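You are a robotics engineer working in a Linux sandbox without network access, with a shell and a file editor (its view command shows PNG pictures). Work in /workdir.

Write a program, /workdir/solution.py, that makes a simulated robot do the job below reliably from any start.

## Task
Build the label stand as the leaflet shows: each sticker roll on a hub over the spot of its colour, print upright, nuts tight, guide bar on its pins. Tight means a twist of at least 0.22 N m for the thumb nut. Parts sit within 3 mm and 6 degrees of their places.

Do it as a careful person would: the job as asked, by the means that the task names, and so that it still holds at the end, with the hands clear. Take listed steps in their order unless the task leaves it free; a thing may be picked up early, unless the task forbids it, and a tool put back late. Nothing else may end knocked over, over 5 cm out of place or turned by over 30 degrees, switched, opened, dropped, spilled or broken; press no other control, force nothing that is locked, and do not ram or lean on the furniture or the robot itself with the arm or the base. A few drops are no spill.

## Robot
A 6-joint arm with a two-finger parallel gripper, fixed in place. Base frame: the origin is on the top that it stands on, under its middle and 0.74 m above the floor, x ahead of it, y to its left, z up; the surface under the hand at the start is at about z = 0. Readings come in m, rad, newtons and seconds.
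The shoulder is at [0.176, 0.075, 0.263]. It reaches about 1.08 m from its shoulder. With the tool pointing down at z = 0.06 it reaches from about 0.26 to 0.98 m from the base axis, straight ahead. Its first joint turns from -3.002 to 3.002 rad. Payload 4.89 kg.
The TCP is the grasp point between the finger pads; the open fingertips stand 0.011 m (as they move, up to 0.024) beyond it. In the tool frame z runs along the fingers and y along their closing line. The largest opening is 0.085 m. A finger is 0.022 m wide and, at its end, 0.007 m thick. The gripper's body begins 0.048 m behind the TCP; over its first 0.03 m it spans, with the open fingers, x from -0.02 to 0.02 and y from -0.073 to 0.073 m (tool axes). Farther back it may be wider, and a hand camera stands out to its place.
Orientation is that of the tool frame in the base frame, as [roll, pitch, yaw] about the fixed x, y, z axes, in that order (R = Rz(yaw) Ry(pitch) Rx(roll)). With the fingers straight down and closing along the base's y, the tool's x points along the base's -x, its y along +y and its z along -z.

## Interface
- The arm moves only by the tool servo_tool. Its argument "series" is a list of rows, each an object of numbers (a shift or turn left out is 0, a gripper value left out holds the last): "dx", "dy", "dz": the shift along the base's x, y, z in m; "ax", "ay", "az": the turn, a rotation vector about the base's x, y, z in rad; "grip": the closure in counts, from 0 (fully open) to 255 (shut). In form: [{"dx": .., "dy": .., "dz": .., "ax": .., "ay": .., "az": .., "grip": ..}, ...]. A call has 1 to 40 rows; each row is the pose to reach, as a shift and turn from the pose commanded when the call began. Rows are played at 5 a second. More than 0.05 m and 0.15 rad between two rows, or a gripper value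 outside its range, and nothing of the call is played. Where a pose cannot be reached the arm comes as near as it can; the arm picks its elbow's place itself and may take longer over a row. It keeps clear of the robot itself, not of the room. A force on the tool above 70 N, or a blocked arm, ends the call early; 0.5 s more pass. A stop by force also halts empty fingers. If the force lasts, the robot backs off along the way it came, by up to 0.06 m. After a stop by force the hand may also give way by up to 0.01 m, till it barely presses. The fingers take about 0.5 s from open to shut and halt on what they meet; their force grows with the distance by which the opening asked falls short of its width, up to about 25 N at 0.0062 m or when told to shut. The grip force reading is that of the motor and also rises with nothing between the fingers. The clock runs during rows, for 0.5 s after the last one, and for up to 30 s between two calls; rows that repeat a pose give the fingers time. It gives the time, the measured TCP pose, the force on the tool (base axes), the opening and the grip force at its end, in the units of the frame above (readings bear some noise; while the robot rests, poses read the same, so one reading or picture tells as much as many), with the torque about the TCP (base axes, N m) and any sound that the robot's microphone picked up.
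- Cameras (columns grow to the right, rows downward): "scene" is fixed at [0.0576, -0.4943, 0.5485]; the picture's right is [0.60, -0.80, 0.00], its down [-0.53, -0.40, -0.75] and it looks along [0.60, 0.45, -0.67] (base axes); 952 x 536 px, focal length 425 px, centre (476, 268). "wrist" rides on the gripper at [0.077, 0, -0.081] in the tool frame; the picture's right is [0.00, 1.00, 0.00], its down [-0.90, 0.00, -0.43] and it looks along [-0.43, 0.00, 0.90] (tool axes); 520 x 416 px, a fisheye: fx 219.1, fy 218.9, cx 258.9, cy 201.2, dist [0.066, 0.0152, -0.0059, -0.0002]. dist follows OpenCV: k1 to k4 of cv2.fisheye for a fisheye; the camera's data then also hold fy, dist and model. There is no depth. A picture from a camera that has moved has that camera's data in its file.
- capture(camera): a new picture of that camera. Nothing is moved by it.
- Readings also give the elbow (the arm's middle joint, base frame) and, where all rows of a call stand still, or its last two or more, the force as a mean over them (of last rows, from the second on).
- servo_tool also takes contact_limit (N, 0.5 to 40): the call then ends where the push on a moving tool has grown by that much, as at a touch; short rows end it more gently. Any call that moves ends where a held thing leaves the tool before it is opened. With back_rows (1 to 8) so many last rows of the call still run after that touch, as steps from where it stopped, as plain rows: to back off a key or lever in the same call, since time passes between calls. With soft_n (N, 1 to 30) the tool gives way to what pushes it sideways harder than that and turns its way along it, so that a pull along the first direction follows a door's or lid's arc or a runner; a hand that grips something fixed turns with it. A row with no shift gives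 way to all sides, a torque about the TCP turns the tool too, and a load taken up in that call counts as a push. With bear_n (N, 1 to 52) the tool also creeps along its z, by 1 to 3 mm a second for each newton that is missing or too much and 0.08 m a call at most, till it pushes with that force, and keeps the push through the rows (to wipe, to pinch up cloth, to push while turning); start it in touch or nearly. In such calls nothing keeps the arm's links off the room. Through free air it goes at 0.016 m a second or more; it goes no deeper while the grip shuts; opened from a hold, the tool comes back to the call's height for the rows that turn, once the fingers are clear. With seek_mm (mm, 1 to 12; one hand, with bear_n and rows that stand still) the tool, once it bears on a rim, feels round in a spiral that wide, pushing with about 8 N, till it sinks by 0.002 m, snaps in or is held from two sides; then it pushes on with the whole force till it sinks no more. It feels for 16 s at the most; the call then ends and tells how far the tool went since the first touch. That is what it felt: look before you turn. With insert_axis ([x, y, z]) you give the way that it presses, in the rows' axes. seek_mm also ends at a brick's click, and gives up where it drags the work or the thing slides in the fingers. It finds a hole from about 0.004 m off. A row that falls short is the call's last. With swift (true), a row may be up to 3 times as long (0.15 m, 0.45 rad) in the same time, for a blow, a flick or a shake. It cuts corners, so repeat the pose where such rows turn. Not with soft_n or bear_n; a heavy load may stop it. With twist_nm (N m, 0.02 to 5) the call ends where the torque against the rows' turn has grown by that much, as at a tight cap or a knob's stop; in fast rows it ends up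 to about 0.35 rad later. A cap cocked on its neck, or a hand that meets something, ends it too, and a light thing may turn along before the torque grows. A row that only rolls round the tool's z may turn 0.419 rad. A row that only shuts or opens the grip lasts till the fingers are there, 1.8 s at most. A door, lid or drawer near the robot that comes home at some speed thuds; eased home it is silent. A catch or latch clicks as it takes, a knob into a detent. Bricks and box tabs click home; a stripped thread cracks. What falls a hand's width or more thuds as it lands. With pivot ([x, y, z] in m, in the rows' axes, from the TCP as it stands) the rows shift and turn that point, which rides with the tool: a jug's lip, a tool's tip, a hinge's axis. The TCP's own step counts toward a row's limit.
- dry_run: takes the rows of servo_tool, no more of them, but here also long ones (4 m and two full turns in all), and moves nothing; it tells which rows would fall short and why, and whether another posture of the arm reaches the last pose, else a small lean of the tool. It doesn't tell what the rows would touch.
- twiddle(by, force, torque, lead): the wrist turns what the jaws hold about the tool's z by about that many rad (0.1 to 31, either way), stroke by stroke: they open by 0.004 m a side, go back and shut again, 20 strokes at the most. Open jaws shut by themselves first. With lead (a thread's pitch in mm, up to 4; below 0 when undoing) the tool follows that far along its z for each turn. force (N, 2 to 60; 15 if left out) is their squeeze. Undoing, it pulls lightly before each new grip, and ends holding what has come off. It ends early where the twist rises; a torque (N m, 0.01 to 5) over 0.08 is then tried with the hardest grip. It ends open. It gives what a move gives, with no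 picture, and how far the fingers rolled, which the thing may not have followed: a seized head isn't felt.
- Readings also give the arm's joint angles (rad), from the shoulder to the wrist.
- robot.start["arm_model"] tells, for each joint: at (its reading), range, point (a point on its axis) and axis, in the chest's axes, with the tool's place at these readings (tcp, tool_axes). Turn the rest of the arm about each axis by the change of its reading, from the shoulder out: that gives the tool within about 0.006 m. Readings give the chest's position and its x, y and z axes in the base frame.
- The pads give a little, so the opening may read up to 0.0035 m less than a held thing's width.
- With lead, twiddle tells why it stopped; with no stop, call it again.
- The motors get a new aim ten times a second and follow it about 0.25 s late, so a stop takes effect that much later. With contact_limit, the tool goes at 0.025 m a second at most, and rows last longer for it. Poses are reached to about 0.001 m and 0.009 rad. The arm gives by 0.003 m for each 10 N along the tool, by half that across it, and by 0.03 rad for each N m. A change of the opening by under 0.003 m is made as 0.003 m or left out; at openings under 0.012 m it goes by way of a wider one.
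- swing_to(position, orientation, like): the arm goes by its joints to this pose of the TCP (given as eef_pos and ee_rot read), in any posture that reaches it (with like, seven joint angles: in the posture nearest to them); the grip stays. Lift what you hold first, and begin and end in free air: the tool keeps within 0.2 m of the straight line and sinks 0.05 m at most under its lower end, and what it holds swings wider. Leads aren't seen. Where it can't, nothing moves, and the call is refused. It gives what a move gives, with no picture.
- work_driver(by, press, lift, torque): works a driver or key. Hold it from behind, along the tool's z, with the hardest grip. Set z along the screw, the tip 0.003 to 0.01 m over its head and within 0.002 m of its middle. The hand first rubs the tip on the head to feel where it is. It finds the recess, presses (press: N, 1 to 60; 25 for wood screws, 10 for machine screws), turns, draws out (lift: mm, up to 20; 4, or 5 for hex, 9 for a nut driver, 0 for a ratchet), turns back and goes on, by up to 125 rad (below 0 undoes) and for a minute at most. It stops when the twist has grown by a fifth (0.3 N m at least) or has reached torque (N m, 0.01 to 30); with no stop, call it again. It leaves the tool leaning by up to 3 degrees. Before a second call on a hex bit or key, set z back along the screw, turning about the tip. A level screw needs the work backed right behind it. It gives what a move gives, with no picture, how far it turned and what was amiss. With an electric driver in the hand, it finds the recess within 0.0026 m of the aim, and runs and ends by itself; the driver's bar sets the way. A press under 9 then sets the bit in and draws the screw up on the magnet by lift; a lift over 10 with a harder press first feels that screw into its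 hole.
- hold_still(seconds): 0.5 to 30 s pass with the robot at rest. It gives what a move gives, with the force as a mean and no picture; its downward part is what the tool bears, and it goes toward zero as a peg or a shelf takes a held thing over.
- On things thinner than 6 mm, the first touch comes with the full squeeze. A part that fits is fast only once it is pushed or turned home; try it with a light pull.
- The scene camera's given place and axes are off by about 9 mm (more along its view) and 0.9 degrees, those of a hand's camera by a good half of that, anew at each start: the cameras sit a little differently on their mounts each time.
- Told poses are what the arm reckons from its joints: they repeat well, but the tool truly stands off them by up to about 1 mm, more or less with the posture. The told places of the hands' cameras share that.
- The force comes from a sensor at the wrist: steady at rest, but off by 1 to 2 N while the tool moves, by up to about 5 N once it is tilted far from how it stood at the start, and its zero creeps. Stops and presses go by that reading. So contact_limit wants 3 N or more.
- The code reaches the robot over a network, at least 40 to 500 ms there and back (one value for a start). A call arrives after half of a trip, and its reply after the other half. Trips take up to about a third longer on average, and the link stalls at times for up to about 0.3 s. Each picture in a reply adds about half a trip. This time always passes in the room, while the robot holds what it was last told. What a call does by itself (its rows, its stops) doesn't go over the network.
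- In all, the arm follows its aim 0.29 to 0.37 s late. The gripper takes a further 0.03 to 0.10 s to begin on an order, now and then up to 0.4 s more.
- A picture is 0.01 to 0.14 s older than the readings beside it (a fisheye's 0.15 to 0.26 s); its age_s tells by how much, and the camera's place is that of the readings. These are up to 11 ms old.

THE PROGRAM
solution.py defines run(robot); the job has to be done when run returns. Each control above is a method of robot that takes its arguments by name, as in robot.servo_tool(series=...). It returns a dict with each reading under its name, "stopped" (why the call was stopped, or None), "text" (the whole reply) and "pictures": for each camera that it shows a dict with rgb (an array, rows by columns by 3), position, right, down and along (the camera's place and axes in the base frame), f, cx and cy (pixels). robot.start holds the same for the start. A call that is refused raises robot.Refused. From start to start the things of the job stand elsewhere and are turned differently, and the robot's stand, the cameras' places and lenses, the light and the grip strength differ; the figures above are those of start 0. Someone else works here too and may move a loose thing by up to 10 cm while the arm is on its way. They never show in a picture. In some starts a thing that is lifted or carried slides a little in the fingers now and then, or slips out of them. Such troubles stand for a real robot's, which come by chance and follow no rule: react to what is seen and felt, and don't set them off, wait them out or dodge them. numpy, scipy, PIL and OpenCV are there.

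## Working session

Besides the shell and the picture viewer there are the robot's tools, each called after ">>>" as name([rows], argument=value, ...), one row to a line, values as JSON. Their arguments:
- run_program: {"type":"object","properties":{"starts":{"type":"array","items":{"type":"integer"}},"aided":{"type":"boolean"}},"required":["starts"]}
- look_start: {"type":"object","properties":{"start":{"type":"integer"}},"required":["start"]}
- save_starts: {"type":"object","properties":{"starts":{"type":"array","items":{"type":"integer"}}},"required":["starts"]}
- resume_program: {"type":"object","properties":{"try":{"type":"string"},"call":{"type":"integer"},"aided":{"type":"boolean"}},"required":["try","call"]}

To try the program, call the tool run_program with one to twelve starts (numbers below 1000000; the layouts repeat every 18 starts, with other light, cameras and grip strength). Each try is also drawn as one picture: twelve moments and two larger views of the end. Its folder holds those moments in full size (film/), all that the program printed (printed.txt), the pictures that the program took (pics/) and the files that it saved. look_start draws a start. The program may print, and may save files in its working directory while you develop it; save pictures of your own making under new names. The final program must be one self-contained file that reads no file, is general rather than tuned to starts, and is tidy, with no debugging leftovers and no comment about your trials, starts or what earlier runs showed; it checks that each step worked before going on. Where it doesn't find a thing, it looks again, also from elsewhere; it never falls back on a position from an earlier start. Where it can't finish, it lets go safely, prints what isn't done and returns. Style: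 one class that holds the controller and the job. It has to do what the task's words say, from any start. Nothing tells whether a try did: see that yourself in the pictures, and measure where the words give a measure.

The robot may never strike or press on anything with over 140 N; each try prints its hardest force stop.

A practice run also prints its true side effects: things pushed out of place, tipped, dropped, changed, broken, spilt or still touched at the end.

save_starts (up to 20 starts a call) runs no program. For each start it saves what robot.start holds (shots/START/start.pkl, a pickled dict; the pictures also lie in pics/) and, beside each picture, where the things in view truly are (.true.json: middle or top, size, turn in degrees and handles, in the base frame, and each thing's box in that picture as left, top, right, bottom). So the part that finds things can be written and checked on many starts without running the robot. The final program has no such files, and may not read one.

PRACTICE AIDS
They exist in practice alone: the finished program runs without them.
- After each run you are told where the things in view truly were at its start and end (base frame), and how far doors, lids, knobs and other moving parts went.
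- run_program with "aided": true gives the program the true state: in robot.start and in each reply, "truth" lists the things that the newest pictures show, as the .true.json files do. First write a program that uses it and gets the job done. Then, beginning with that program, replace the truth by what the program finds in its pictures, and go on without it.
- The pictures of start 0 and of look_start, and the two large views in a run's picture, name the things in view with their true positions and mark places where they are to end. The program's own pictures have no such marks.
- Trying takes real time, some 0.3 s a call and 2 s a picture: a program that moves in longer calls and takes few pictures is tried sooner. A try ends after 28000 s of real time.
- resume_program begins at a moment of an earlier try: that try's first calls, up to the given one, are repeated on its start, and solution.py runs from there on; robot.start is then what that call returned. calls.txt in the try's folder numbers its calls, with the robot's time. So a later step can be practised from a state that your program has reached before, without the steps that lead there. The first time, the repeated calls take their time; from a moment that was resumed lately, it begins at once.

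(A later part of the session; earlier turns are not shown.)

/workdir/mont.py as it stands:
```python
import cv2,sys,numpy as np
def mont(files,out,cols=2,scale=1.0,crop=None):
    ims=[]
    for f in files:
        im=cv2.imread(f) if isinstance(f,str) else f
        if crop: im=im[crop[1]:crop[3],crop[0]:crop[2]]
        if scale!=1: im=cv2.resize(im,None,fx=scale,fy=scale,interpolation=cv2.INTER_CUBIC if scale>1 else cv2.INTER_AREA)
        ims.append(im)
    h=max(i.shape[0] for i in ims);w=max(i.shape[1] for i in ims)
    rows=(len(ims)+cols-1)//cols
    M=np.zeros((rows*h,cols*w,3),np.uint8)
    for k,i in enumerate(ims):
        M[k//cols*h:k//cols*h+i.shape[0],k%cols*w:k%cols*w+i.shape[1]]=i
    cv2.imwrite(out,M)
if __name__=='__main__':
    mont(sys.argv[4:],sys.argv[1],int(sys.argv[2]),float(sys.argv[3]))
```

View /workdir/view/a.png

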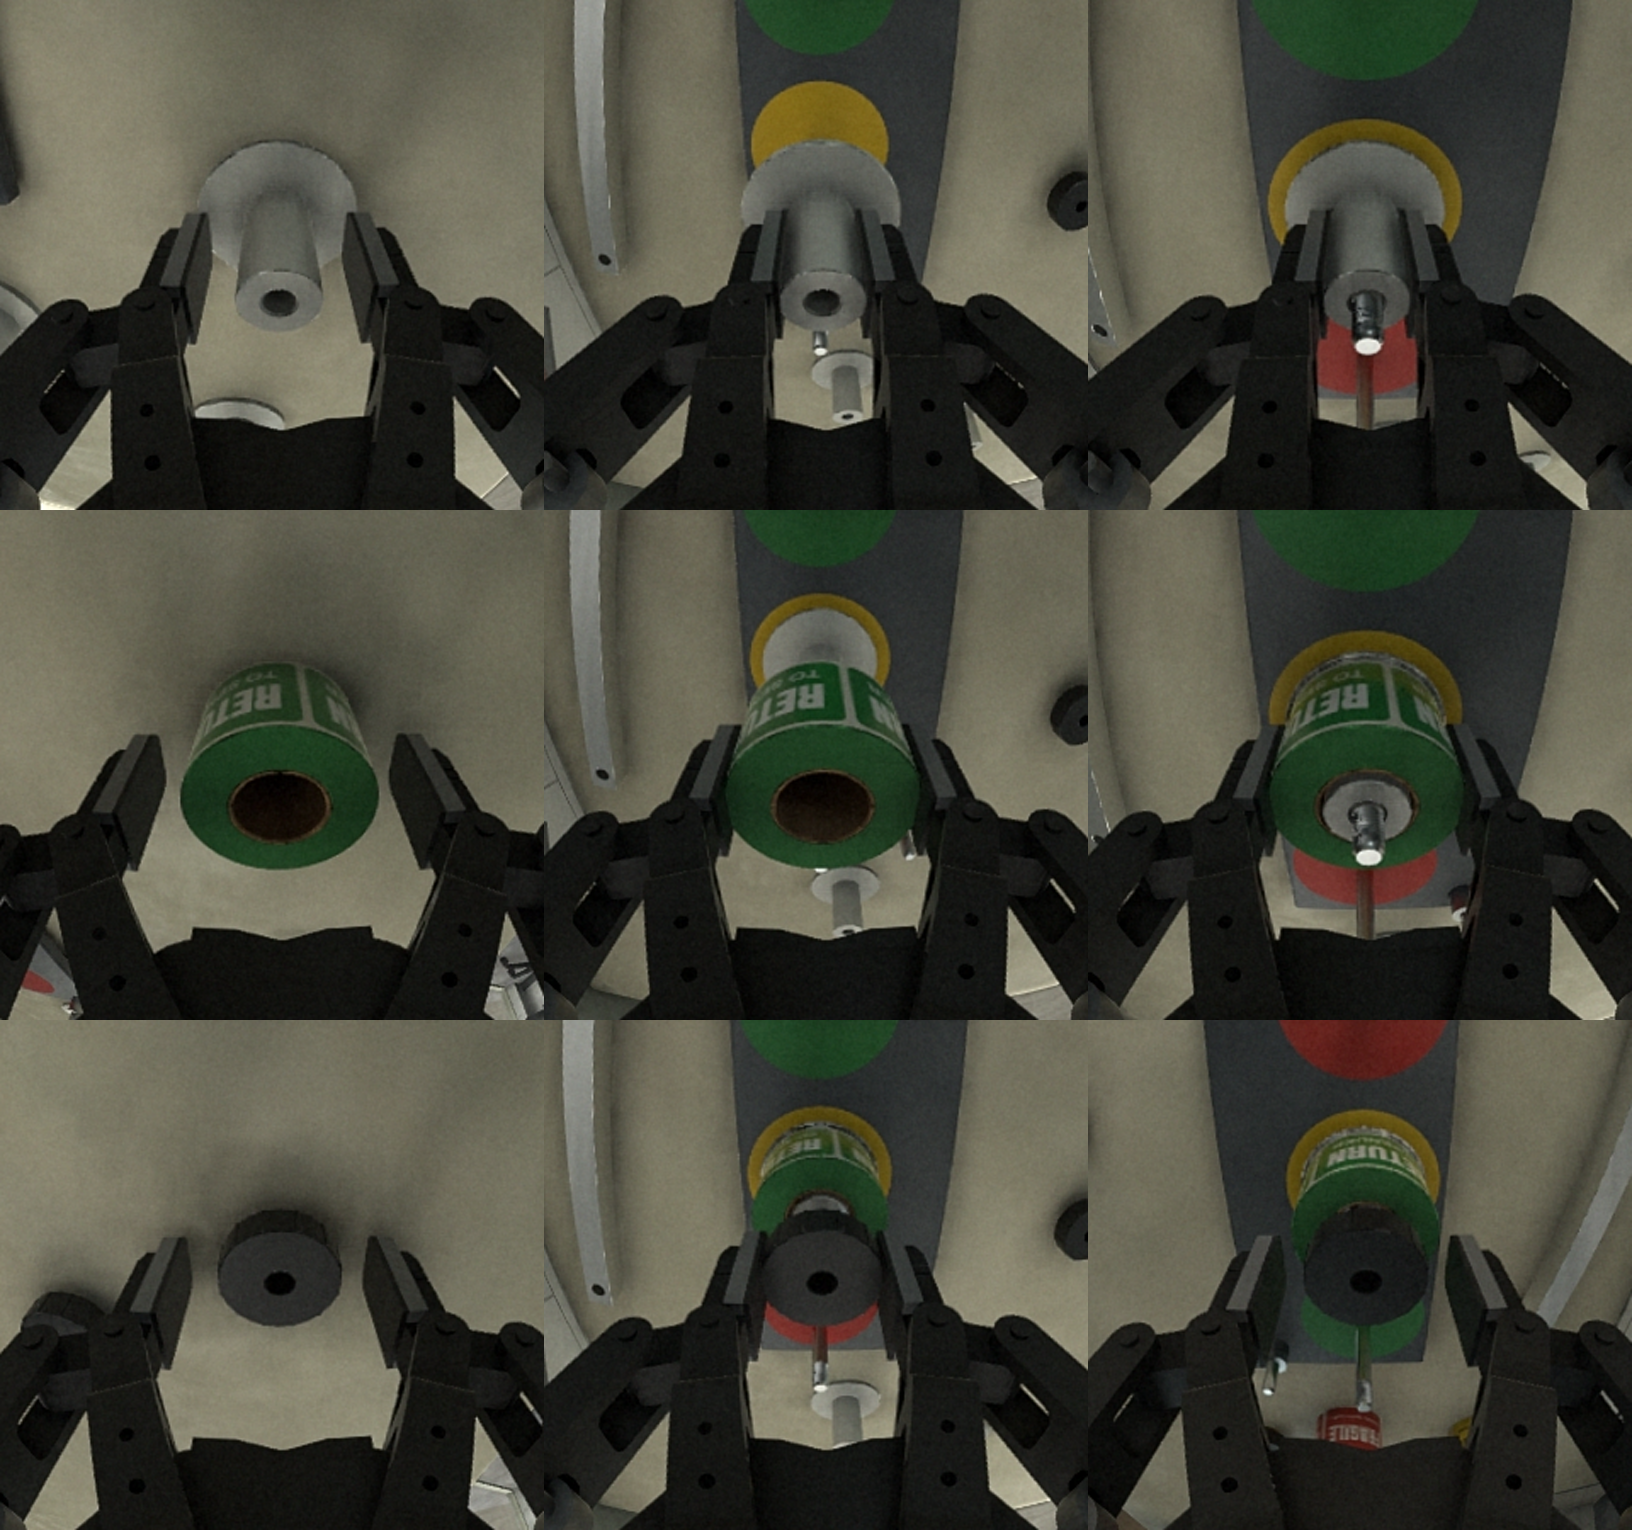

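```bash
cd /workdir; head -28 runs/004_start0/printed.txt | cut -c1-420; python3 - <<'E'
import pickle
from mont import mont
P=pickle.load(open('runs/004_start0/pics.pkl','rb'))
P=[p for p in P if p['cam']=='wrist']
mont([P[i]['rgb'][...,::-1] for i in (-8,-5,-4,-3,-2,-1)],'view/a.png',3,1.15)
E
```

```text
tw t 185.4 p [0.7301, -0.234, 0.0871] err [0. 0. 0.] [0. 0. 0.] F [-1.0, 0.2, 0.4] T [-0.02, -0.14, -0.02] op 0.0547 0.0 
  >> {'stopped': None, 'mean force': [-0.67, -0.04, 0.32], 'joint angles': [-0.531, 0.75, 0.0, 1.497, 2.251, 1.557, 2.604], 'fingers rolled': 12.566, 'strokes': 5}
[([0.766, -0.067, 0.009], -15.0, 0), ([0.48, -0.148, 0.009], 74.0, 0), ([0.73, -0.234, 0.07], 46.0, 0), ([0.73, -0.22, 0.037], 180.0, 0)]
tw t 240.3 p [0.7298, -0.2337, 0.0858] err [0. 0. 0.] [0. 0. 0.] F [-0.3, -0.5, 0.1] T [0.07, -0.04, -0.01] op 0.0552 0.1 
  >> {'stopped': None, 'mean force': [-0.25, -0.26, 0.11], 'joint angles': [-0.527, 0.749, 0.0, 1.504, 2.265, 1.569, 2.606], 'fingers rolled': 12.566, 'strokes': 5}
[([0.766, -0.067, 0.009], -15.0, 0), ([0.48, -0.148, 0.009], 74.0, 0), ([0.729, -0.234, 0.068], 46.0, 0), ([0.73, -0.22, 0.037], 180.0, 0)]
tw t 262.7 p [0.7292, -0.2338, 0.0864] err [0. 0. 0.] [0. 0. 0.] F [-0.2, -0.2, 0.1] T [0.02, -0.03, -0.01] op 0.0552 0.1 the twist at the wrist rose to the torque asked for
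  >> {'stopped': 'the twist at the wrist rose to the torque asked for', 'mean force': [-0.45, -0.09, 0.03], 'joint angles': [-0.527, 0.747, 0.0, 1.504, 2.264, 1.569, -0.318], 'fingers rolled': 0.209, 'strokes': 2}
[([0.766, -0.067, 0.009], -15.0, 0), ([0.48, -0.148, 0.009], 74.0, 0), ([0.729, -0.234, 0.068], 31.0, 0), ([0.729, -0.22, 0.037], 180.0, 0)]
 -0.2, 0.1]
mean force: [-0.45, -0.09, 0.03]
torque: [0.02, -0.03, -0.01]
opening: 0.0552
grasp_force: 0.1
joint angles: [-0.527, 0.747, 0.0, 1.504, 2.264, 1.569, -0.318]
elbow: [0.313, -0.139, 0.5749]
chest position: [0.0001, 0.0002, 0.2629]
chest axes: [[1.0, 0.0, 0.0], [0.0, 1.0, 0.0], [0.0, 0.0, 1.0]]
fingers rolled: 0.209
strokes: 2
stopped: the twist at the wrist rose to the torque asked for
shut t 265.3 p [0.7292, -0.2338, 0.0867] err [0.  0.  0.3] [ 2. -0. -1.] F [-0.4, 0.5, -0.1] T [-0.24, 0.06, 0.06] op 0.0368 24.7 
turn t 266.9 p [0.7292, -0.2338, 0.0867] err [0.  0.  0.3] [ 2. -0. 10.] F [0.1, -0.3, 0.2] T [0.21, 0.01, 0.28] op 0.0368 24.3 
turn t 268.5 p [0.7292, -0.2338, 0.0867] err [0.  0.  0.3] [ 1. -0. 12.] F [-0.1, -1.1, -0.4] T [0.16, -0.03, 0.34] op 0.0368 24.9 
turn t 270.2 p [0.7293, -0.2338, 0.0867] err [0.1 0.  0.3] [ 1. -0. 15.] F [-0.5, -1.3, -0.5] T [0.25, -0.12, 0.36] op 0.0368 24.4 
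turn t 271.8 p [0.7293, -0.2338, 0.0866] err [0.1 0.  0.2] [ 2. -1. 15.] F [-0.7, -0.3, 0.1] T [-0.22, 0.02, 0.49] op 0.0368 25.3 
turn t 273.5 p [0.7293, -0.2338, 0.0866] err [0.1 0.  0.2] [ 2. -0. 18.] F [-0.7, -0.3, -0.4] T [0.0, -0.14, 0.65] op 0.0368 24.7 
turn t 275.1 p [0.7293, -0.2338, 0.0865] err [0.1 0.  0.1] [ 2. -0. 12.] F [0.2, -0.4, -0.7] T [0.1, -0.12, 0.51] op 0.0372 25.0 
```

View /workdir/view/a.png

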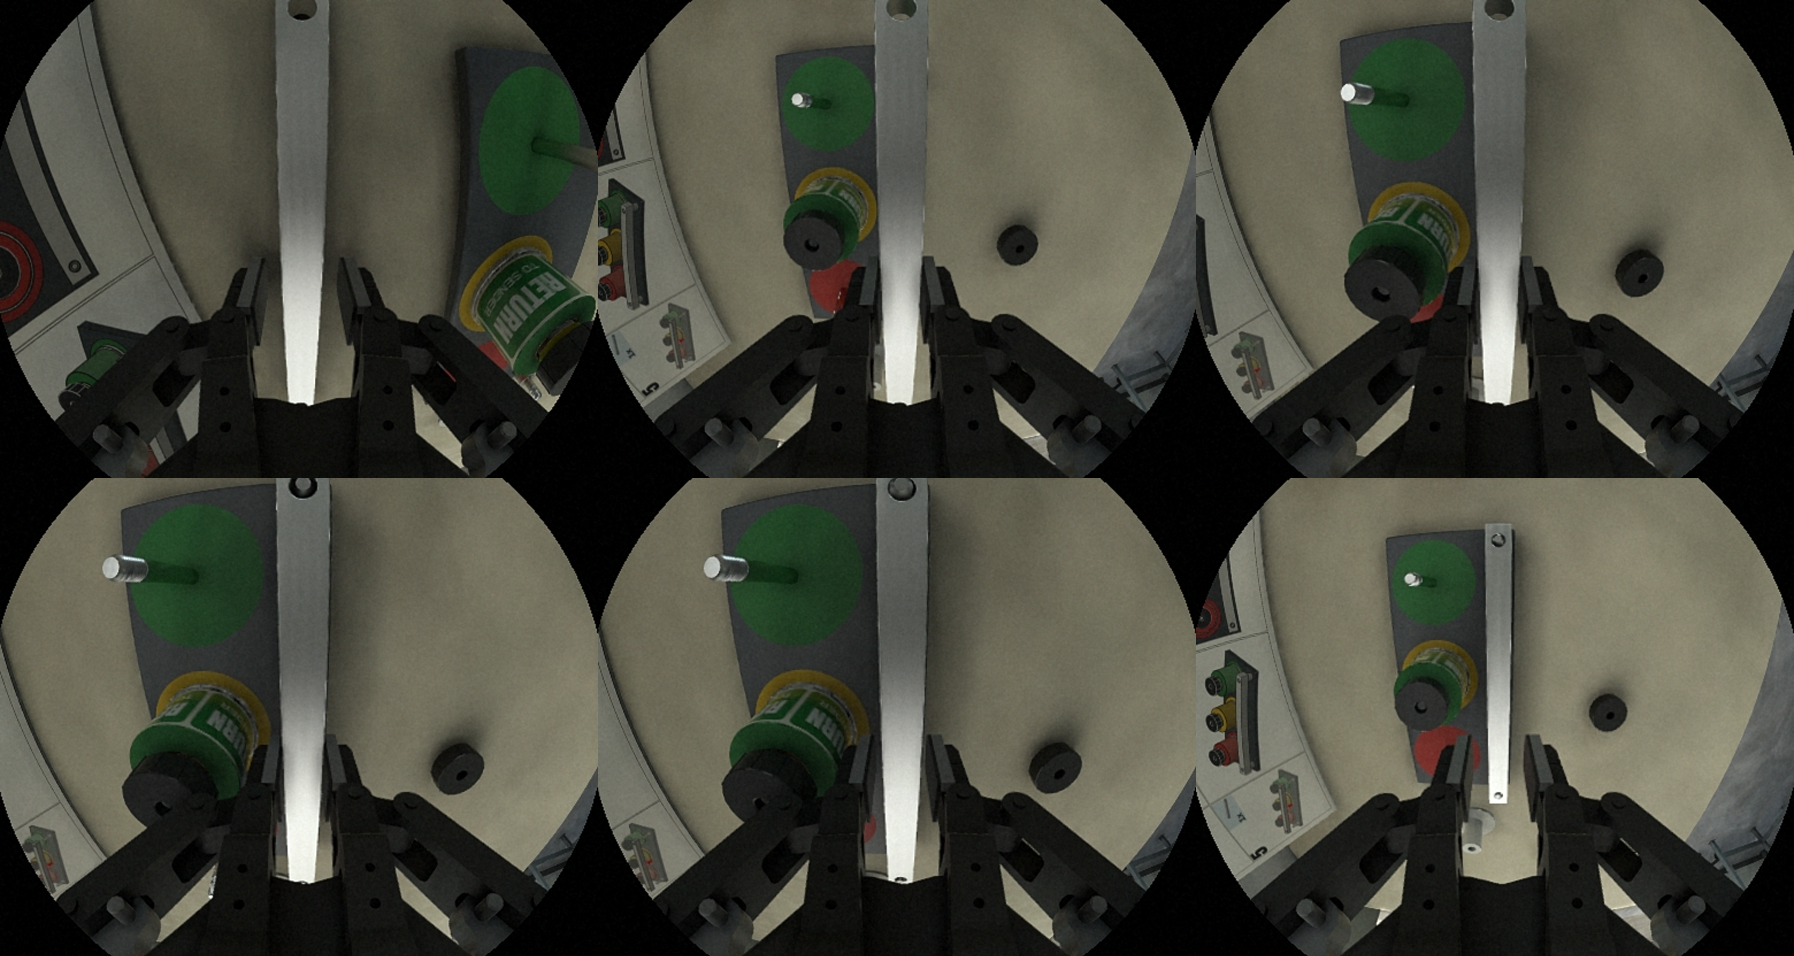

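>>> save_starts(starts=[18,19,20,21,22,23,24,25,26,27,28,29,30,31,32,33,34,35,43,44])

```text
shots/18: start.pkl, pics/000_scene.true.json, pics/000_wrist.true.json
shots/19: start.pkl, pics/000_scene.true.json, pics/000_wrist.true.json
shots/20: start.pkl, pics/000_scene.true.json, pics/000_wrist.true.json
shots/21: start.pkl, pics/000_scene.true.json, pics/000_wrist.true.json
shots/22: start.pkl, pics/000_scene.true.json, pics/000_wrist.true.json
shots/23: start.pkl, pics/000_scene.true.json, pics/000_wrist.true.json
shots/24: start.pkl, pics/000_scene.true.json, pics/000_wrist.true.json
shots/25: start.pkl, pics/000_scene.true.json, pics/000_wrist.true.json
shots/26: start.pkl, pics/000_scene.true.json, pics/000_wrist.true.json
shots/27: start.pkl, pics/000_scene.true.json, pics/000_wrist.true.json
shots/28: start.pkl, pics/000_scene.true.json, pics/000_wrist.true.json
shots/29: start.pkl, pics/000_scene.true.json, pics/000_wrist.true.json
shots/30: start.pkl, pics/000_scene.true.json, pics/000_wrist.true.json
shots/31: start.pkl, pics/000_scene.true.json, pics/000_wrist.true.json
shots/32: start.pkl, pics/000_scene.true.json, pics/000_wrist.true.json
shots/33: start.pkl, pics/000_scene.true.json, pics/000_wrist.true.json
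shots/34: start.pkl, pics/000_scene.true.json, pics/000_wrist.true.json
shots/35: start.pkl, pics/000_scene.true.json, pics/000_wrist.true.json
shots/43: start.pkl, pics/000_scene.true.json, pics/000_wrist.true.json
shots/44: start.pkl, pics/000_scene.true.json, pics/000_wrist.true.json
```

```bash
cd /workdir; mkdir -p src; cat > src/a_head.py <<'E'
"""Builds the label stand: three hubs, three sticker rolls, three thumb nuts, then the guide bar.

Lengths are in metres and angles in radians. A place is an array [x, y, z, yaw].
"""
from itertools import permutations, product
from types import SimpleNamespace

import cv2
import numpy as np
from scipy.ndimage import gaussian_filter1d
from scipy.optimize import least_squares
from scipy.spatial.transform import Rotation

# The stand's frame lies on the table under the middle stud: x along the studs, y towards the pins.
PLATE_TOP = 0.013
PLATE_HALF_LENGTH = 0.128
PLATE_BACK, PLATE_FRONT = -0.040, 0.068
SPOT_RADIUS = 0.036
STUD_PITCH = 0.085
STUD_TOP = 0.073
PIN_X, PIN_Y, PIN_SHOULDER, PIN_TOP = 0.112, 0.054, 0.027, 0.048
BAR_HALF_LENGTH, BAR_SIDE, BAR_BORE = 0.124, 0.018, 0.0046
HUES = {"red": 0.0, "yellow": 48.0, "green": 135.0}

UP = np.array([0.0, 0.0, 1.0])
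TOOL_DOWN = np.diag([-1.0, 1.0, -1.0])


E
cat > src/b_geom.py <<'E'
# ---------------------------------------------------------------- geometry

def unit(v):
    return v / (np.linalg.norm(v, axis=-1, keepdims=True) + 1e-12)


def wrap(angle, period=2 * np.pi):
    return (angle + period / 2) % period - period / 2


def turn(vector):
    return Rotation.from_rotvec(vector).as_matrix()


def turn_between(start, end):
    return Rotation.from_matrix(end @ start.T).as_rotvec()


def tool_axes(yaw, tilt=0.0, lean=0.0):
    """The tool's axes; a positive tilt swings the camera up over the fingers."""
    return Rotation.from_euler("ZYX", [yaw, tilt, lean]).as_matrix() @ TOOL_DOWN


def tool_angles(axes):
    return Rotation.from_matrix(axes @ TOOL_DOWN).as_euler("ZYX")


def placed(points, place):
    return np.asarray(points, float) @ turn(UP * place[3]).T + place[:3]


def circle(radius, z, x=0.0, count=48):
    """An outline: pairs of close points, which give a point of an edge and its direction."""
    angle = np.linspace(0, 2 * np.pi, count, endpoint=False)[:, None] + [0.0, 0.01]
    return np.stack([x + radius * np.cos(angle), radius * np.sin(angle), np.full_like(angle, z)], -1)


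def line(start, end, count=24):
    share = np.linspace(0.05, 0.95, count)[:, None, None] + np.array([[0.0], [0.005]])
    return np.array(start) + share * (np.array(end) - np.array(start))


def rectangle(half_length, back, front, z, counts):
    corners = [[-half_length, back, z], [half_length, back, z], [half_length, front, z], [-half_length, front, z]]
    return np.concatenate([line(corners[k], corners[(k + 1) % 4], counts[k % 2]) for k in range(4)])


# ---------------------------------------------------------------- pictures

def make_view(picture):
    rgb = np.asarray(picture["rgb"], np.float32)
    axes = Rotation.from_matrix(np.column_stack([picture[k] for k in ("right", "down", "along")])).as_matrix()
    return SimpleNamespace(
        rgb=rgb, clear=np.ones(rgb.shape[:2], np.float32), position=np.array(picture["position"], float), axes=axes,
        focal=np.array([picture["f"], picture.get("fy", picture["f"])]), centre=np.array([picture["cx"], picture["cy"]]),
        fisheye=np.array(picture["dist"]) if picture.get("model") == "fisheye" else None)


def remounted(view, mount):
    """The view with its camera shifted and turned on its mount."""
    moved = {"position": view.position + view.axes @ mount[:3], "axes": view.axes @ turn(mount[3:])}
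    return SimpleNamespace(**{**vars(view), **moved})


def project(view, points):
    ray = (points - view.position) @ view.axes
    off_axis = np.hypot(ray[..., 0], ray[..., 1]) + 1e-12
    angle = np.minimum(np.arctan2(off_axis, ray[..., 2]), 1.5)
    if view.fisheye is None:
        radius = np.tan(angle)
    else:
        radius = angle * np.polyval([*view.fisheye[::-1], 1.0], angle ** 2)
    return ray[..., :2] * (radius / off_axis)[..., None] * view.focal + view.centre


def sample(image, pixels):
    """The image's values at a list or a grid of pixels; zero outside of it."""
    grid = np.ascontiguousarray(pixels if pixels.ndim == 3 else pixels[None], np.float32)
    values = cv2.remap(image, grid, None, cv2.INTER_LINEAR)
    return values if pixels.ndim == 3 else values[0]


def level_grid(middle, reach, cell):
    steps = np.arange(-round(reach / cell), round(reach / cell) + 1) * cell
    x, y = np.meshgrid(middle[0] + steps, middle[1] + steps)
    return np.stack([x, y, np.full_like(x, middle[2])], -1)


def from_above(view, grid):
    """The picture laid onto a level grid, and the cells that it shows."""
    pixels = project(view, grid)
    return sample(view.rgb, pixels), sample(view.clear, pixels) > 0.99


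def ring_mean(image, inner, outer, cell):
    size = int(outer / cell) + 1
    radius = np.hypot(*np.mgrid[-size:size + 1, -size:size + 1]) * cell
    kernel = ((radius >= inner) & (radius <= outer)).astype(np.float32)
    return cv2.filter2D(image.astype(np.float32), -1, kernel / kernel.sum())


def peaks(score, floor, gap, count):
    """Cells of the highest maxima, at least gap cells apart."""
    score = score.astype(np.float32)
    found = []
    while len(found) < count:
        _, best, _, (column, row) = cv2.minMaxLoc(score)
        if best < floor:
            break
        found.append((row, column))
        cv2.circle(score, (column, row), int(gap), floor - 1.0, -1)
    return found


def coloured(rgb, colour):
    hsv = cv2.cvtColor(np.asarray(rgb, np.float32).reshape(1, -1, 3), cv2.COLOR_RGB2HSV).reshape(np.shape(rgb))
    spread, vivid = {"red": (20, 0.45), "yellow": (16, 0.52), "green": (40, 0.33)}[colour]
    return (np.abs(wrap(hsv[..., 0] - HUES[colour], 360)) < spread) & (hsv[..., 1] > vivid) & (hsv[..., 2] > 35)


def find_edges(view, outline, span):
    """The strongest edge within span pixels across each point of an outline."""
    ends = project(view, outline)
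    normal = unit(ends[:, 1] - ends[:, 0])[:, ::-1] * [1, -1]
    offsets = np.arange(-span - 2, span + 2.01, 0.25)
    pixels = ends[:, :1] + normal[:, None] * offsets[:, None]
    slope = 4 * np.linalg.norm(gaussian_filter1d(sample(view.rgb, pixels), 2.5, axis=1, order=1), axis=-1)
    best = 8 + slope[:, 8:-8].argmax(1)
    before, peak, after = (slope[np.arange(len(best)), best + k] for k in (-1, 0, 1))
    offset = offsets[best] + 0.125 * np.clip((before - after) / (before - 2 * peak + after - 1e-9), -1, 1)
    seen = sample(view.clear, pixels).min(1) > 0.99
    sharp = seen & (peak >= before) & (peak >= after)
    return SimpleNamespace(pixel=ends[:, 0] + normal * offset[:, None], normal=normal, offset=offset, seen=seen,
                           weight=sharp * np.clip(peak / 8.0, 0.0, 1.0))


def fit_outlines(model, guess, spread, spans):
    """Fits the numbers for which model(numbers), a list of (view, outline), lies on the pictures' edges.

    spread tells how far each number may lie from its guess.
    """
    guess, spread = np.array(guess, float), np.array(spread, float)
    change = np.zeros(len(guess))
    for span in spans:
        edges = [find_edges(view, outline, span) for view, outline in model(guess + change * spread)]

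        def misfit(trial, edges=edges, scale=span / 5):
            miss = np.concatenate([((project(view, outline[:, 0]) - edge.pixel) * edge.normal).sum(1)
                                   for (view, outline), edge in zip(model(guess + trial * spread), edges)])
            robust = scale * np.sign(miss) * np.sqrt(np.log1p((miss / scale) ** 2))
            return np.r_[robust * np.concatenate([edge.weight for edge in edges]), 0.5 * trial]

        change = least_squares(misfit, change, method="lm", max_nfev=12 * (len(guess) + 1)).x
    return guess + change * spread


def edge_support(view, outline, within=0.8):
    """The share of an outline's visible points that lie on an edge, and the share that is visible."""
    edge = find_edges(view, outline, 3)
    hits = (np.abs(edge.offset) < within) & (edge.weight > 0.2)
    return hits.sum() / max(edge.seen.sum(), 1), edge.seen.mean()


E
cat > src/c_stand.py <<'E'
# ---------------------------------------------------------------- finding the stand

def stud_points(z):
    return np.array([[k * STUD_PITCH, 0.0, z] for k in (-1, 0, 1)])


def spot_outline():
    return np.concatenate([circle(SPOT_RADIUS, PLATE_TOP, k * STUD_PITCH, 60) for k in (-1, 0, 1)])


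def find_bare_stand(view, middle, reach, cell=0.003):
    """Looks for three coloured spots in a row on a dark plate; gives its place and their colours, or None."""
    grid = level_grid([middle[0], middle[1], PLATE_TOP], reach, cell)
    rgb, _ = from_above(view, grid)
    spots = {}
    for colour in HUES:
        mask = coloured(rgb, colour)
        score = ring_mean(mask, 0.0, 0.033, cell) - ring_mean(mask, 0.040, 0.048, cell)
        spots[colour] = [(grid[at], score[at]) for at in peaks(score, 0.5, 0.04 / cell, 6)]
    best, best_score = None, 0.0
    for colours in permutations(HUES):
        for row in product(*(spots[colour] for colour in colours)):
            points = np.array([point for point, _ in row])
            along = points[2] - points[0]
            place = np.r_[points.mean(0)[:2], 0.0, np.arctan2(along[1], along[0])]
            miss = np.abs(placed(stud_points(PLATE_TOP), place) - points).max()
            if miss > 0.009:
                continue
            front, behind = (np.median(sample(view.rgb, project(view, placed(
                line([-0.1, y, PLATE_TOP], [0.1, y, PLATE_TOP])[:, 0], place)))) for y in (0.055, -0.064))
            score = sum(value for _, value in row) - 50 * miss
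            if front < 0.85 * behind and score > best_score:
                best, best_score = SimpleNamespace(place=place, colours=colours, pixels=project(view, points)), score
    return best


def calibrate(views, sightings):
    """The stand's place and the wrist camera's seat on its mount, from several views of the spots."""
    spread = np.array([0.03, 0.03, 0.003, 0.1] + [0.005] * 3 + [0.012] * 3)
    guess = np.r_[sightings[0].place, np.zeros(6)]

    def misfit(change):
        numbers = guess + change * spread
        spots = placed(stud_points(PLATE_TOP), numbers[:4])
        return np.concatenate([(project(remounted(view, numbers[4:]), spots) - sighting.pixels).ravel()
                               for view, sighting in zip(views, sightings)] + [change])

    def model(numbers):
        outline = placed(spot_outline(), numbers[:4])
        return [(remounted(view, numbers[4:]), outline) for view in views]

    rough = guess + spread * least_squares(misfit, np.zeros(10), loss="soft_l1").x
    numbers = fit_outlines(model, rough, spread, (5, 3, 2, 1.5))
    support = np.median([edge_support(view, outline)[0] for view, outline in model(numbers)])
    return numbers[:4], numbers[4:], support


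E
cat > dev/lib.py <<'E'
import glob,os,pickle,json,sys,time
sys.path.insert(0,'/workdir')
from mont import mont
for f in sorted(glob.glob('/workdir/src/[a-y]_*.py')): exec(compile(open(f).read(),f,'exec'))
E
cat > dev/t3.py <<'E'
from lib import *
for s in sorted(map(int,os.listdir('shots'))):
    d=pickle.load(open(f'shots/{s}/start.pkl','rb'));o=[]
    for c in('scene','wrist'):
        t=time.time();v=make_view(d['pictures'][c]);r=find_bare_stand(v,[0,0],1.1)
        o.append(None if r is None else (placed([0,.014,0],r.place)[:2].round(3).tolist(),round(np.degrees(r.place[3])),''.join(c[0] for c in r.colours)))
    print(s,o,round(time.time()-t,2))
P=pickle.load(open('runs/002_start0/pics.pkl','rb'))[:8]
V=[make_view(p) for p in P];S=[find_bare_stand(v,[.73,-.23],.2) for v in V];t=time.time();print(calibrate(V,S),time.time()-t)
E
python3 dev/t3.py
```

```text
0 [([0.713, -0.221], -1, 'gyr'), None] 0.19
1 [([0.63, -0.218], -1, 'gyr'), ([0.622, -0.208], 0, 'gyr')] 0.19
2 [([0.617, -0.268], 0, 'gyr'), None] 0.19
3 [([0.634, -0.283], 0, 'gyr'), ([0.632, -0.275], 0, 'gyr')] 0.2
4 [([0.673, -0.275], -1, 'gyr'), ([0.678, -0.268], 0, 'gyr')] 0.2
5 [([0.567, -0.276], 0, 'gyr'), ([0.576, -0.267], 1, 'gyr')] 0.2
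6 [([0.536, -0.282], -1, 'gyr'), None] 0.19
7 [([0.527, -0.209], 1, 'gyr'), ([0.529, -0.22], 0, 'gyr')] 0.19
8 [([0.288, 0.557], 89, 'gyr'), ([0.268, 0.579], 90, 'gyr')] 0.19
9 [([0.507, -0.262], 0, 'gyr'), ([0.526, -0.279], 1, 'gyr')] 0.2
10 [([0.596, -0.204], 1, 'gyr'), ([0.578, -0.219], 1, 'gyr')] 0.21
11 [([0.277, -0.606], -46, 'gyr'), ([0.294, -0.606], -46, 'gyr')] 0.22
12 [([0.774, -0.277], 0, 'gyr'), None] 0.22
13 [([0.679, -0.265], 0, 'gyr'), ([0.679, -0.267], 1, 'gyr')] 0.22
14 [([0.53, -0.226], 0, 'gyr'), ([0.531, -0.212], 0, 'gyr')] 0.23
15 [([0.687, -0.271], 0, 'gyr'), ([0.684, -0.264], 1, 'gyr')] 0.22
16 [([0.622, -0.225], 1, 'gyr'), None] 0.2
17 [([0.638, -0.243], 1, 'gyr'), None] 0.21
18 [([0.719, -0.228], -1, 'gyr'), ([0.729, -0.219], -2, 'gyr')] 0.23
19 [([0.633, -0.217], 0, 'gyr'), ([0.633, -0.224], 0, 'gyr')] 0.23
20 [([0.635, -0.268], 0, 'gyr'), ([0.633, -0.27], -1, 'gyr')] 0.21
21 [([0.621, -0.271], 0, 'gyr'), ([0.632, -0.262], 0, 'gyr')] 0.2
22 [([0.693, -0.269], 1, 'gyr'), ([0.666, -0.265], 0, 'gyr')] 0.2
23 [([0.564, -0.276], 1, 'gyr'), ([0.583, -0.271], 0, 'gyr')] 0.19
24 [([0.522, -0.251], 1, 'gyr'), ([0.528, -0.275], -1, 'gyr')] 0.19
25 [([0.528, -0.226], 0, 'gyr'), ([0.529, -0.226], 0, 'gyr')] 0.19
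26 [([0.271, 0.577], 90, 'gyr'), ([0.259, 0.581], 90, 'gyr')] 0.19
27 [([0.518, -0.254], -1, 'gyr'), ([0.531, -0.273], -1, 'gyr')] 0.19
28 [([0.604, -0.248], 1, 'gyr'), ([0.573, -0.226], 0, 'gyr')] 0.18
29 [([0.286, -0.599], -45, 'gyr'), ([0.283, -0.605], -46, 'gyr')] 0.18
30 [([0.772, -0.277], 0, 'gyr'), ([0.778, -0.282], -2, 'gyr')] 0.18
31 [([0.645, -0.255], 1, 'gyr'), ([0.682, -0.265], 0, 'gyr')] 0.18
32 [([0.519, -0.213], 1, 'gyr'), ([0.528, -0.217], 0, 'gyr')] 0.18
33 [([0.685, -0.255], -1, 'gyr'), ([0.681, -0.268], 0, 'gyr')] 0.18
34 [([0.63, -0.235], 0, 'gyr'), ([0.625, -0.217], 0, 'gyr')] 0.18
35 [([0.621, -0.237], 0, 'gyr'), ([0.636, -0.223], -2, 'gyr')] 0.18
43 [([0.544, -0.276], 1, 'gyr'), ([0.52, -0.217], 2, 'gyr')] 0.18
44 [([0.271, 0.614], 90, 'gyr'), ([0.276, 0.585], 89, 'gyr')] 0.18
(array([ 7.30167333e-01, -2.33790688e-01,  4.54570158e-04, -2.45016078e-04]), array([-0.00215461,  0.00412164,  0.00211661,  0.00056174, -0.00542683,
        0.00370849]), np.float64(0.8805555555555555)) 0.2008056640625
```

```bash
cd /workdir; cat > dev/collect.py <<'E'
import pickle
class Job:
    def __init__(self, robot):
        self.robot = robot
        self.reading = robot.start
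        self.aim, self.aim_axes = self.position, self.axes
        self.mount = np.zeros(6)
        model = robot.start["arm_model"]
        points, axes = np.array(model["point"]), np.array(model["axis"])
        links = np.diff(points[[1, 3, 4]], axis=0)
        self.arm = SimpleNamespace(
            root=points[0] + robot.start["chest position"], aside=(points[6] - points[0]) @ axes[1],
            length=np.linalg.norm(np.cross(links, axes[1]), axis=1).sum(),
            wrist=(points[6] - points[5]) @ axes[5], hand=(model["tcp"] - points[5]) @ axes[6])
        self.pics=[]
    @property
    def position(self):
        return np.array(self.reading["eef_pos"], float)
    @property
    def axes(self):
        return Rotation.from_euler("xyz", self.reading["ee_rot"]).as_matrix()
    def posture(self, position, axes):
        wrist = position - self.arm.hand * axes[:, 2] - self.arm.root
        heading = np.arctan2(wrist[1], wrist[0]) - np.arcsin(min(1.0, self.arm.aside / np.hypot(*wrist[:2])))
        across = np.array([-np.sin(heading), np.cos(heading), 0.0])
        outward = unit(np.cross(axes[:, 2], across))
        stretch = np.linalg.norm(np.cross(wrist - self.arm.wrist * outward, across)) / self.arm.length
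        return SimpleNamespace(heading=heading, stretch=stretch, roll=np.arctan2(outward @ axes[:, 1], -outward @ axes[:, 0]))
    def unwound(self, position, axes):
        angles, posture = tool_angles(axes), self.posture(position, axes)
        angles[0] = posture.heading - posture.roll + wrap(angles[0] - posture.heading + posture.roll)
        return angles
    def move(self, position, axes):
        start, a0, a1 = self.aim, self.unwound(self.aim, self.aim_axes), self.unwound(position, axes)
        n = int(max(np.linalg.norm(position - start) / 0.04, np.abs(a1 - a0).sum() / 0.14)) + 1
        path = [(start + (position - start) * k / n, tool_axes(*(a0 + (a1 - a0) * k / n))) for k in list(range(1, n + 1))+[n]]
        for i in range(0, len(path), 20):
            rows = [dict(zip(("dx", "dy", "dz", "ax", "ay", "az"), map(float, np.r_[p - self.aim, turn_between(self.aim_axes, a)]))) for p, a in path[i:i + 20]]
            self.reading = self.robot.servo_tool(series=rows)
            self.aim, self.aim_axes = path[i:i + 20][-1]
        po=self.posture(self.position,self.axes)
        if self.reading['stopped'] or np.linalg.norm(self.position-position)>0.002: print('!!',position,self.position,self.reading['stopped'],po,self.reading['joint angles'])
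    def look(self,tag):
        r=self.robot.capture(camera='wrist');pic=dict(r['pictures']['wrist']);pic.update(tag=tag,truth=r.get('truth'),eef_pos=self.reading['eef_pos'],ee_rot=self.reading['ee_rot']);self.pics.append(pic)
        return make_view(pic)
    def within_reach(self,p,axes):
        p=np.array(p,float)
        while self.posture(p,axes).stretch>0.98: p[:2]-=0.005*unit(p[:2]-self.arm.root[:2])
        return p
def run(robot):
    j=Job(robot)
    w=make_view(robot.start['pictures']['wrist']);eye=j.axes.T@(w.position-j.position);gaze=j.axes.T@w.axes[:,2]
    st=find_bare_stand(make_view(robot.start['pictures']['scene']),[0,0],1.1)
    if j.aim[2]<0.32: j.move(np.r_[j.aim[:2],0.32],j.aim_axes)
    az=np.arctan2(st.place[1],st.place[0]-0.06)
    j.move(np.r_[st.place[:2],0.32],tool_axes(az))
    V=[];S=[]
    for yaw,tilt,dist in ((0,0.2,0.38),(1.5,0.45,0.25),(1.2,-0.1,0.24),(-0.3,-0.1,0.25),(-1.6,0.0,0.24),(-2.2,0.6,0.25)):
        R=tool_axes(az+yaw,tilt);j.move(j.within_reach(np.r_[st.place[:2],0.013]-R@(eye+gaze*dist),R),R)
        v=j.look('cal');s=find_bare_stand(v,st.place,0.25)
        if s: V.append(v);S.append(s);st=s
    place,mount,sup=calibrate(V,S)
    print(len(V),(placed([0,.014,0],place)*1000).round(2),np.degrees(place[3]).round(2),(mount*1000).round(1),round(sup,2))
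    R=tool_axes(az);j.move(np.r_[j.aim[:2],0.31],j.aim_axes)
    T={}
    for x,y in ((-.2,.15),(-.2,-.08),(.2,-.08),(.2,.15)):
        p=placed([x,y,0],place)-R@eye;p[2]=0.31;j.move(j.within_reach(p,R),R);j.look('survey')
    for n,k in (('roll hub',3),('thumb nut',2),('guide bar',1),('sticker roll',2)):
        for t in [t for t in robot.start['truth'] if t['name']==n][:k]:
            p=np.r_[t['centre'][:2],0.14]
            d=placed([0,0.1,0],place)-p;yaw=np.arctan2(-d[1],-d[0]);a=np.arctan2(p[1],p[0]-.06)
            yaw=a+np.clip(wrap(yaw-a),-2.4,2.0)
            if n=='guide bar': yaw=a+wrap(np.radians(t['yaw'])-a,np.pi)
            R=tool_axes(yaw)
            j.move(j.within_reach(np.r_[j.aim[:2],0.3],j.aim_axes),j.aim_axes);j.move(j.within_reach(np.r_[p[:2],0.3],R),R)
            j.move(j.within_reach(p,R),R);j.look(n)
    pickle.dump(dict(pics=j.pics,place=place,mount=mount),open('data.pkl','wb'))
E
cat src/[abc]_*.py dev/collect.py > solution.py
```

```text
(no output)
```

>>> run_program(starts=[0,7,8], aided=true)

```text
start 0: the program ran to its end; ended at 111 s after 57 calls; force stops 0; side effects: none; picture: runs/006_start0/film.png
truly, at the start (base frame, m): roll hub middle [1.02, -0.089, 0.023], turned 78.0 degrees; sticker roll middle [0.507, -0.223, 0.02], turned 74.0 degrees; roll hub middle [0.867, -0.065, 0.023], turned -44.0 degrees; sticker roll middle [0.485, -0.337, 0.02], turned 102.0 degrees; roll hub middle [0.937, -0.212, 0.023], turned 53.0 degrees; sticker roll middle [0.551, -0.004, 0.02], turned -45.0 degrees; guide bar middle [0.695, -0.356, 0.009], turned -11.0 degrees; thumb nut middle [0.766, -0.067, 0.009], turned -15.0 degrees; thumb nut middle [0.48, -0.148, 0.009], turned 74.0 degrees; thumb nut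 middle [0.729, 0.017, 0.009], turned 44.0 degrees; battery pack middle [0.385, -0.325, 0.011], turned 176.0 degrees; leaflet middle [0.72, -0.518, 0.133], turned -179.0 degrees; battery pack middle [0.3, -0.325, 0.011], turned 179.0 degrees; handheld scanner middle [0.395, -0.185, 0.011], turned -179.0 degrees; handheld scanner middle [0.31, -0.185, 0.011], turned -178.0 degrees; label stand base middle [0.73, -0.22, 0.037], turned -180.0 degrees
truly, at the end (base frame, m): sticker roll middle [0.507, -0.223, 0.02], turned 74.0 degrees; sticker roll middle [0.485, -0.337, 0.02], turned 102.0 degrees; sticker roll middle [0.551, -0.004, 0.02], turned -45.0 degrees; guide bar middle [0.695, -0.356, 0.009], turned -11.0 degrees; thumb nut middle [0.48, -0.148, 0.009], turned 74.0 degrees; battery pack middle [0.385, -0.325, 0.011], turned 176.0 degrees; handheld scanner middle [0.395, -0.185, 0.011], turned -179.0 degrees; battery pack middle [0.3, -0.325, 0.011], turned 179.0 degrees; handheld scanner middle [0.31, -0.185, 0.011], turned -178.0 degrees; leaflet middle [0.72, -0.518, 0.133], turned -179.0 degrees; label stand base middle [0.73, -0.22, 0.037], turned -180.0 degrees
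6 [ 7.3027e+02 -2.1997e+02  4.9000e-01] -0.16 [-2.3  3.6  2.  -2.  -5.1  6. ] 0.87

start 7: the program ran to its end; ended at 84 s after 56 calls; force stops 0; side effects: none; picture: runs/006_start7/film.png
truly, at the start (base frame, m): roll hub middle [0.726, -0.353, 0.023], turned 129.0 degrees; sticker roll middle [0.285, -0.136, 0.02], turned 166.0 degrees; roll hub middle [0.866, -0.262, 0.023], turned 97.0 degrees; sticker roll middle [0.294, -0.267, 0.02], turned -173.0 degrees; roll hub middle [0.713, -0.165, 0.023], turned 99.0 degrees; sticker roll middle [0.386, -0.024, 0.02], turned -11.0 degrees; guide bar middle [0.548, -0.351, 0.009], turned 161.0 degrees; thumb nut middle [0.792, -0.258, 0.009], turned 8.0 degrees; thumb nut middle [0.559, -0.039, 0.009], turned -76.0 degrees; thumb nut middle [0.414, -0.096, 0.009], turned -103.0 degrees; label stand base middle [0.53, -0.22, 0.037], turned -180.0 degrees
truly, at the end (base frame, m): roll hub middle [0.726, -0.353, 0.023], turned 129.0 degrees; sticker roll middle [0.285, -0.136, 0.02], turned 166.0 degrees; roll hub middle [0.866, -0.262, 0.023], turned 97.0 degrees; sticker roll middle [0.294, -0.267, 0.02], turned -173.0 degrees; roll hub middle [0.713, -0.165, 0.023], turned 99.0 degrees; sticker roll middle [0.386, -0.024, 0.02], turned -11.0 degrees; guide bar middle [0.548, -0.351, 0.009], turned 161.0 degrees; thumb nut middle [0.792, -0.258, 0.009], turned 8.0 degrees; thumb nut middle [0.414, -0.096, 0.009], turned -103.0 degrees; battery pack middle [0.185, -0.325, 0.011], turned 176.0 degrees; handheld scanner middle [0.195, -0.185, 0.011], turned -179.0 degrees; handheld scanner middle [0.11, -0.185, 0.011], turned -178.0 degrees; battery pack middle [0.1, -0.325, 0.011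], turned 179.0 degrees; label stand base middle [0.53, -0.22, 0.037], turned -180.0 degrees; leaflet middle [0.548, -0.516, 0.133], turned 180.0 degrees
6 [ 5.3051e+02 -2.2010e+02  3.0000e-02] 0.8 [-3.1  0.8  2.4 -3.5  2.1 -4.2] 0.88

start 8: the program ran to its end; ended at 95 s after 57 calls; force stops 0; side effects: none; picture: runs/006_start8/film.png
truly, at the start (base frame, m): roll hub middle [0.181, 0.761, 0.023], turned 93.0 degrees; sticker roll middle [0.062, 0.483, 0.02], turned 40.0 degrees; roll hub middle [0.07, 0.646, 0.023], turned 64.0 degrees; sticker roll middle [0.485, 0.315, 0.02], turned 4.0 degrees; roll hub middle [0.393, 0.861, 0.023], turned 71.0 degrees; sticker roll middle [0.06, 0.324, 0.02], turned 174.0 degrees; guide bar middle [0.352, 0.495, 0.009], turned -90.0 degrees; thumb nut middle [0.18, 0.886, 0.009], turned -158.0 degrees; thumb nut middle [0.048, 0.737, 0.009], turned -56.0 degrees; thumb nut middle [0.162, 0.38, 0.009], turned 7.0 degrees; label stand base middle [0.27, 0.58, 0.037], turned -90.0 degrees; handheld scanner middle [0.235, 0.245, 0.011], turned -89.0 degrees
truly, at the end (base frame, m): roll hub middle [0.181, 0.761, 0.023], turned 93.0 degrees; sticker roll middle [0.062, 0.483, 0.02], turned 40.0 degrees; roll hub middle [0.07, 0.646, 0.023], turned 64.0 degrees; sticker roll middle [0.485, 0.315, 0.02], turned 4.0 degrees; roll hub middle [0.393, 0.861, 0.023], turned 71.0 degrees; sticker roll middle [0.06, 0.324, 0.02], turned 174.0 degrees; guide bar middle [0.352, 0.495, 0.009], turned -90.0 degrees; thumb nut middle [0.18, 0.886, 0.009], turned -158.0 degrees; thumb nut middle [0.048, 0.737, 0.009], turned -56.0 degrees; thumb nut middle [0.162, 0.38, 0.009], turned 7.0 degrees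; battery pack middle [0.375, 0.235, 0.011], turned -94.0 degrees; battery pack middle [0.375, 0.15, 0.011], turned -91.0 degrees; leaflet middle [0.564, 0.58, 0.133], turned -90.0 degrees; handheld scanner middle [0.235, 0.245, 0.011], turned -89.0 degrees; handheld scanner middle [0.235, 0.16, 0.011], turned -88.0 degrees; label stand base middle [0.27, 0.58, 0.037], turned -90.0 degrees
6 [2.6962e+02 5.7928e+02 1.5000e-01] 90.19 [-3.9 -1.3 -4.9 -3.2  3.5 -7.9] 0.87
```

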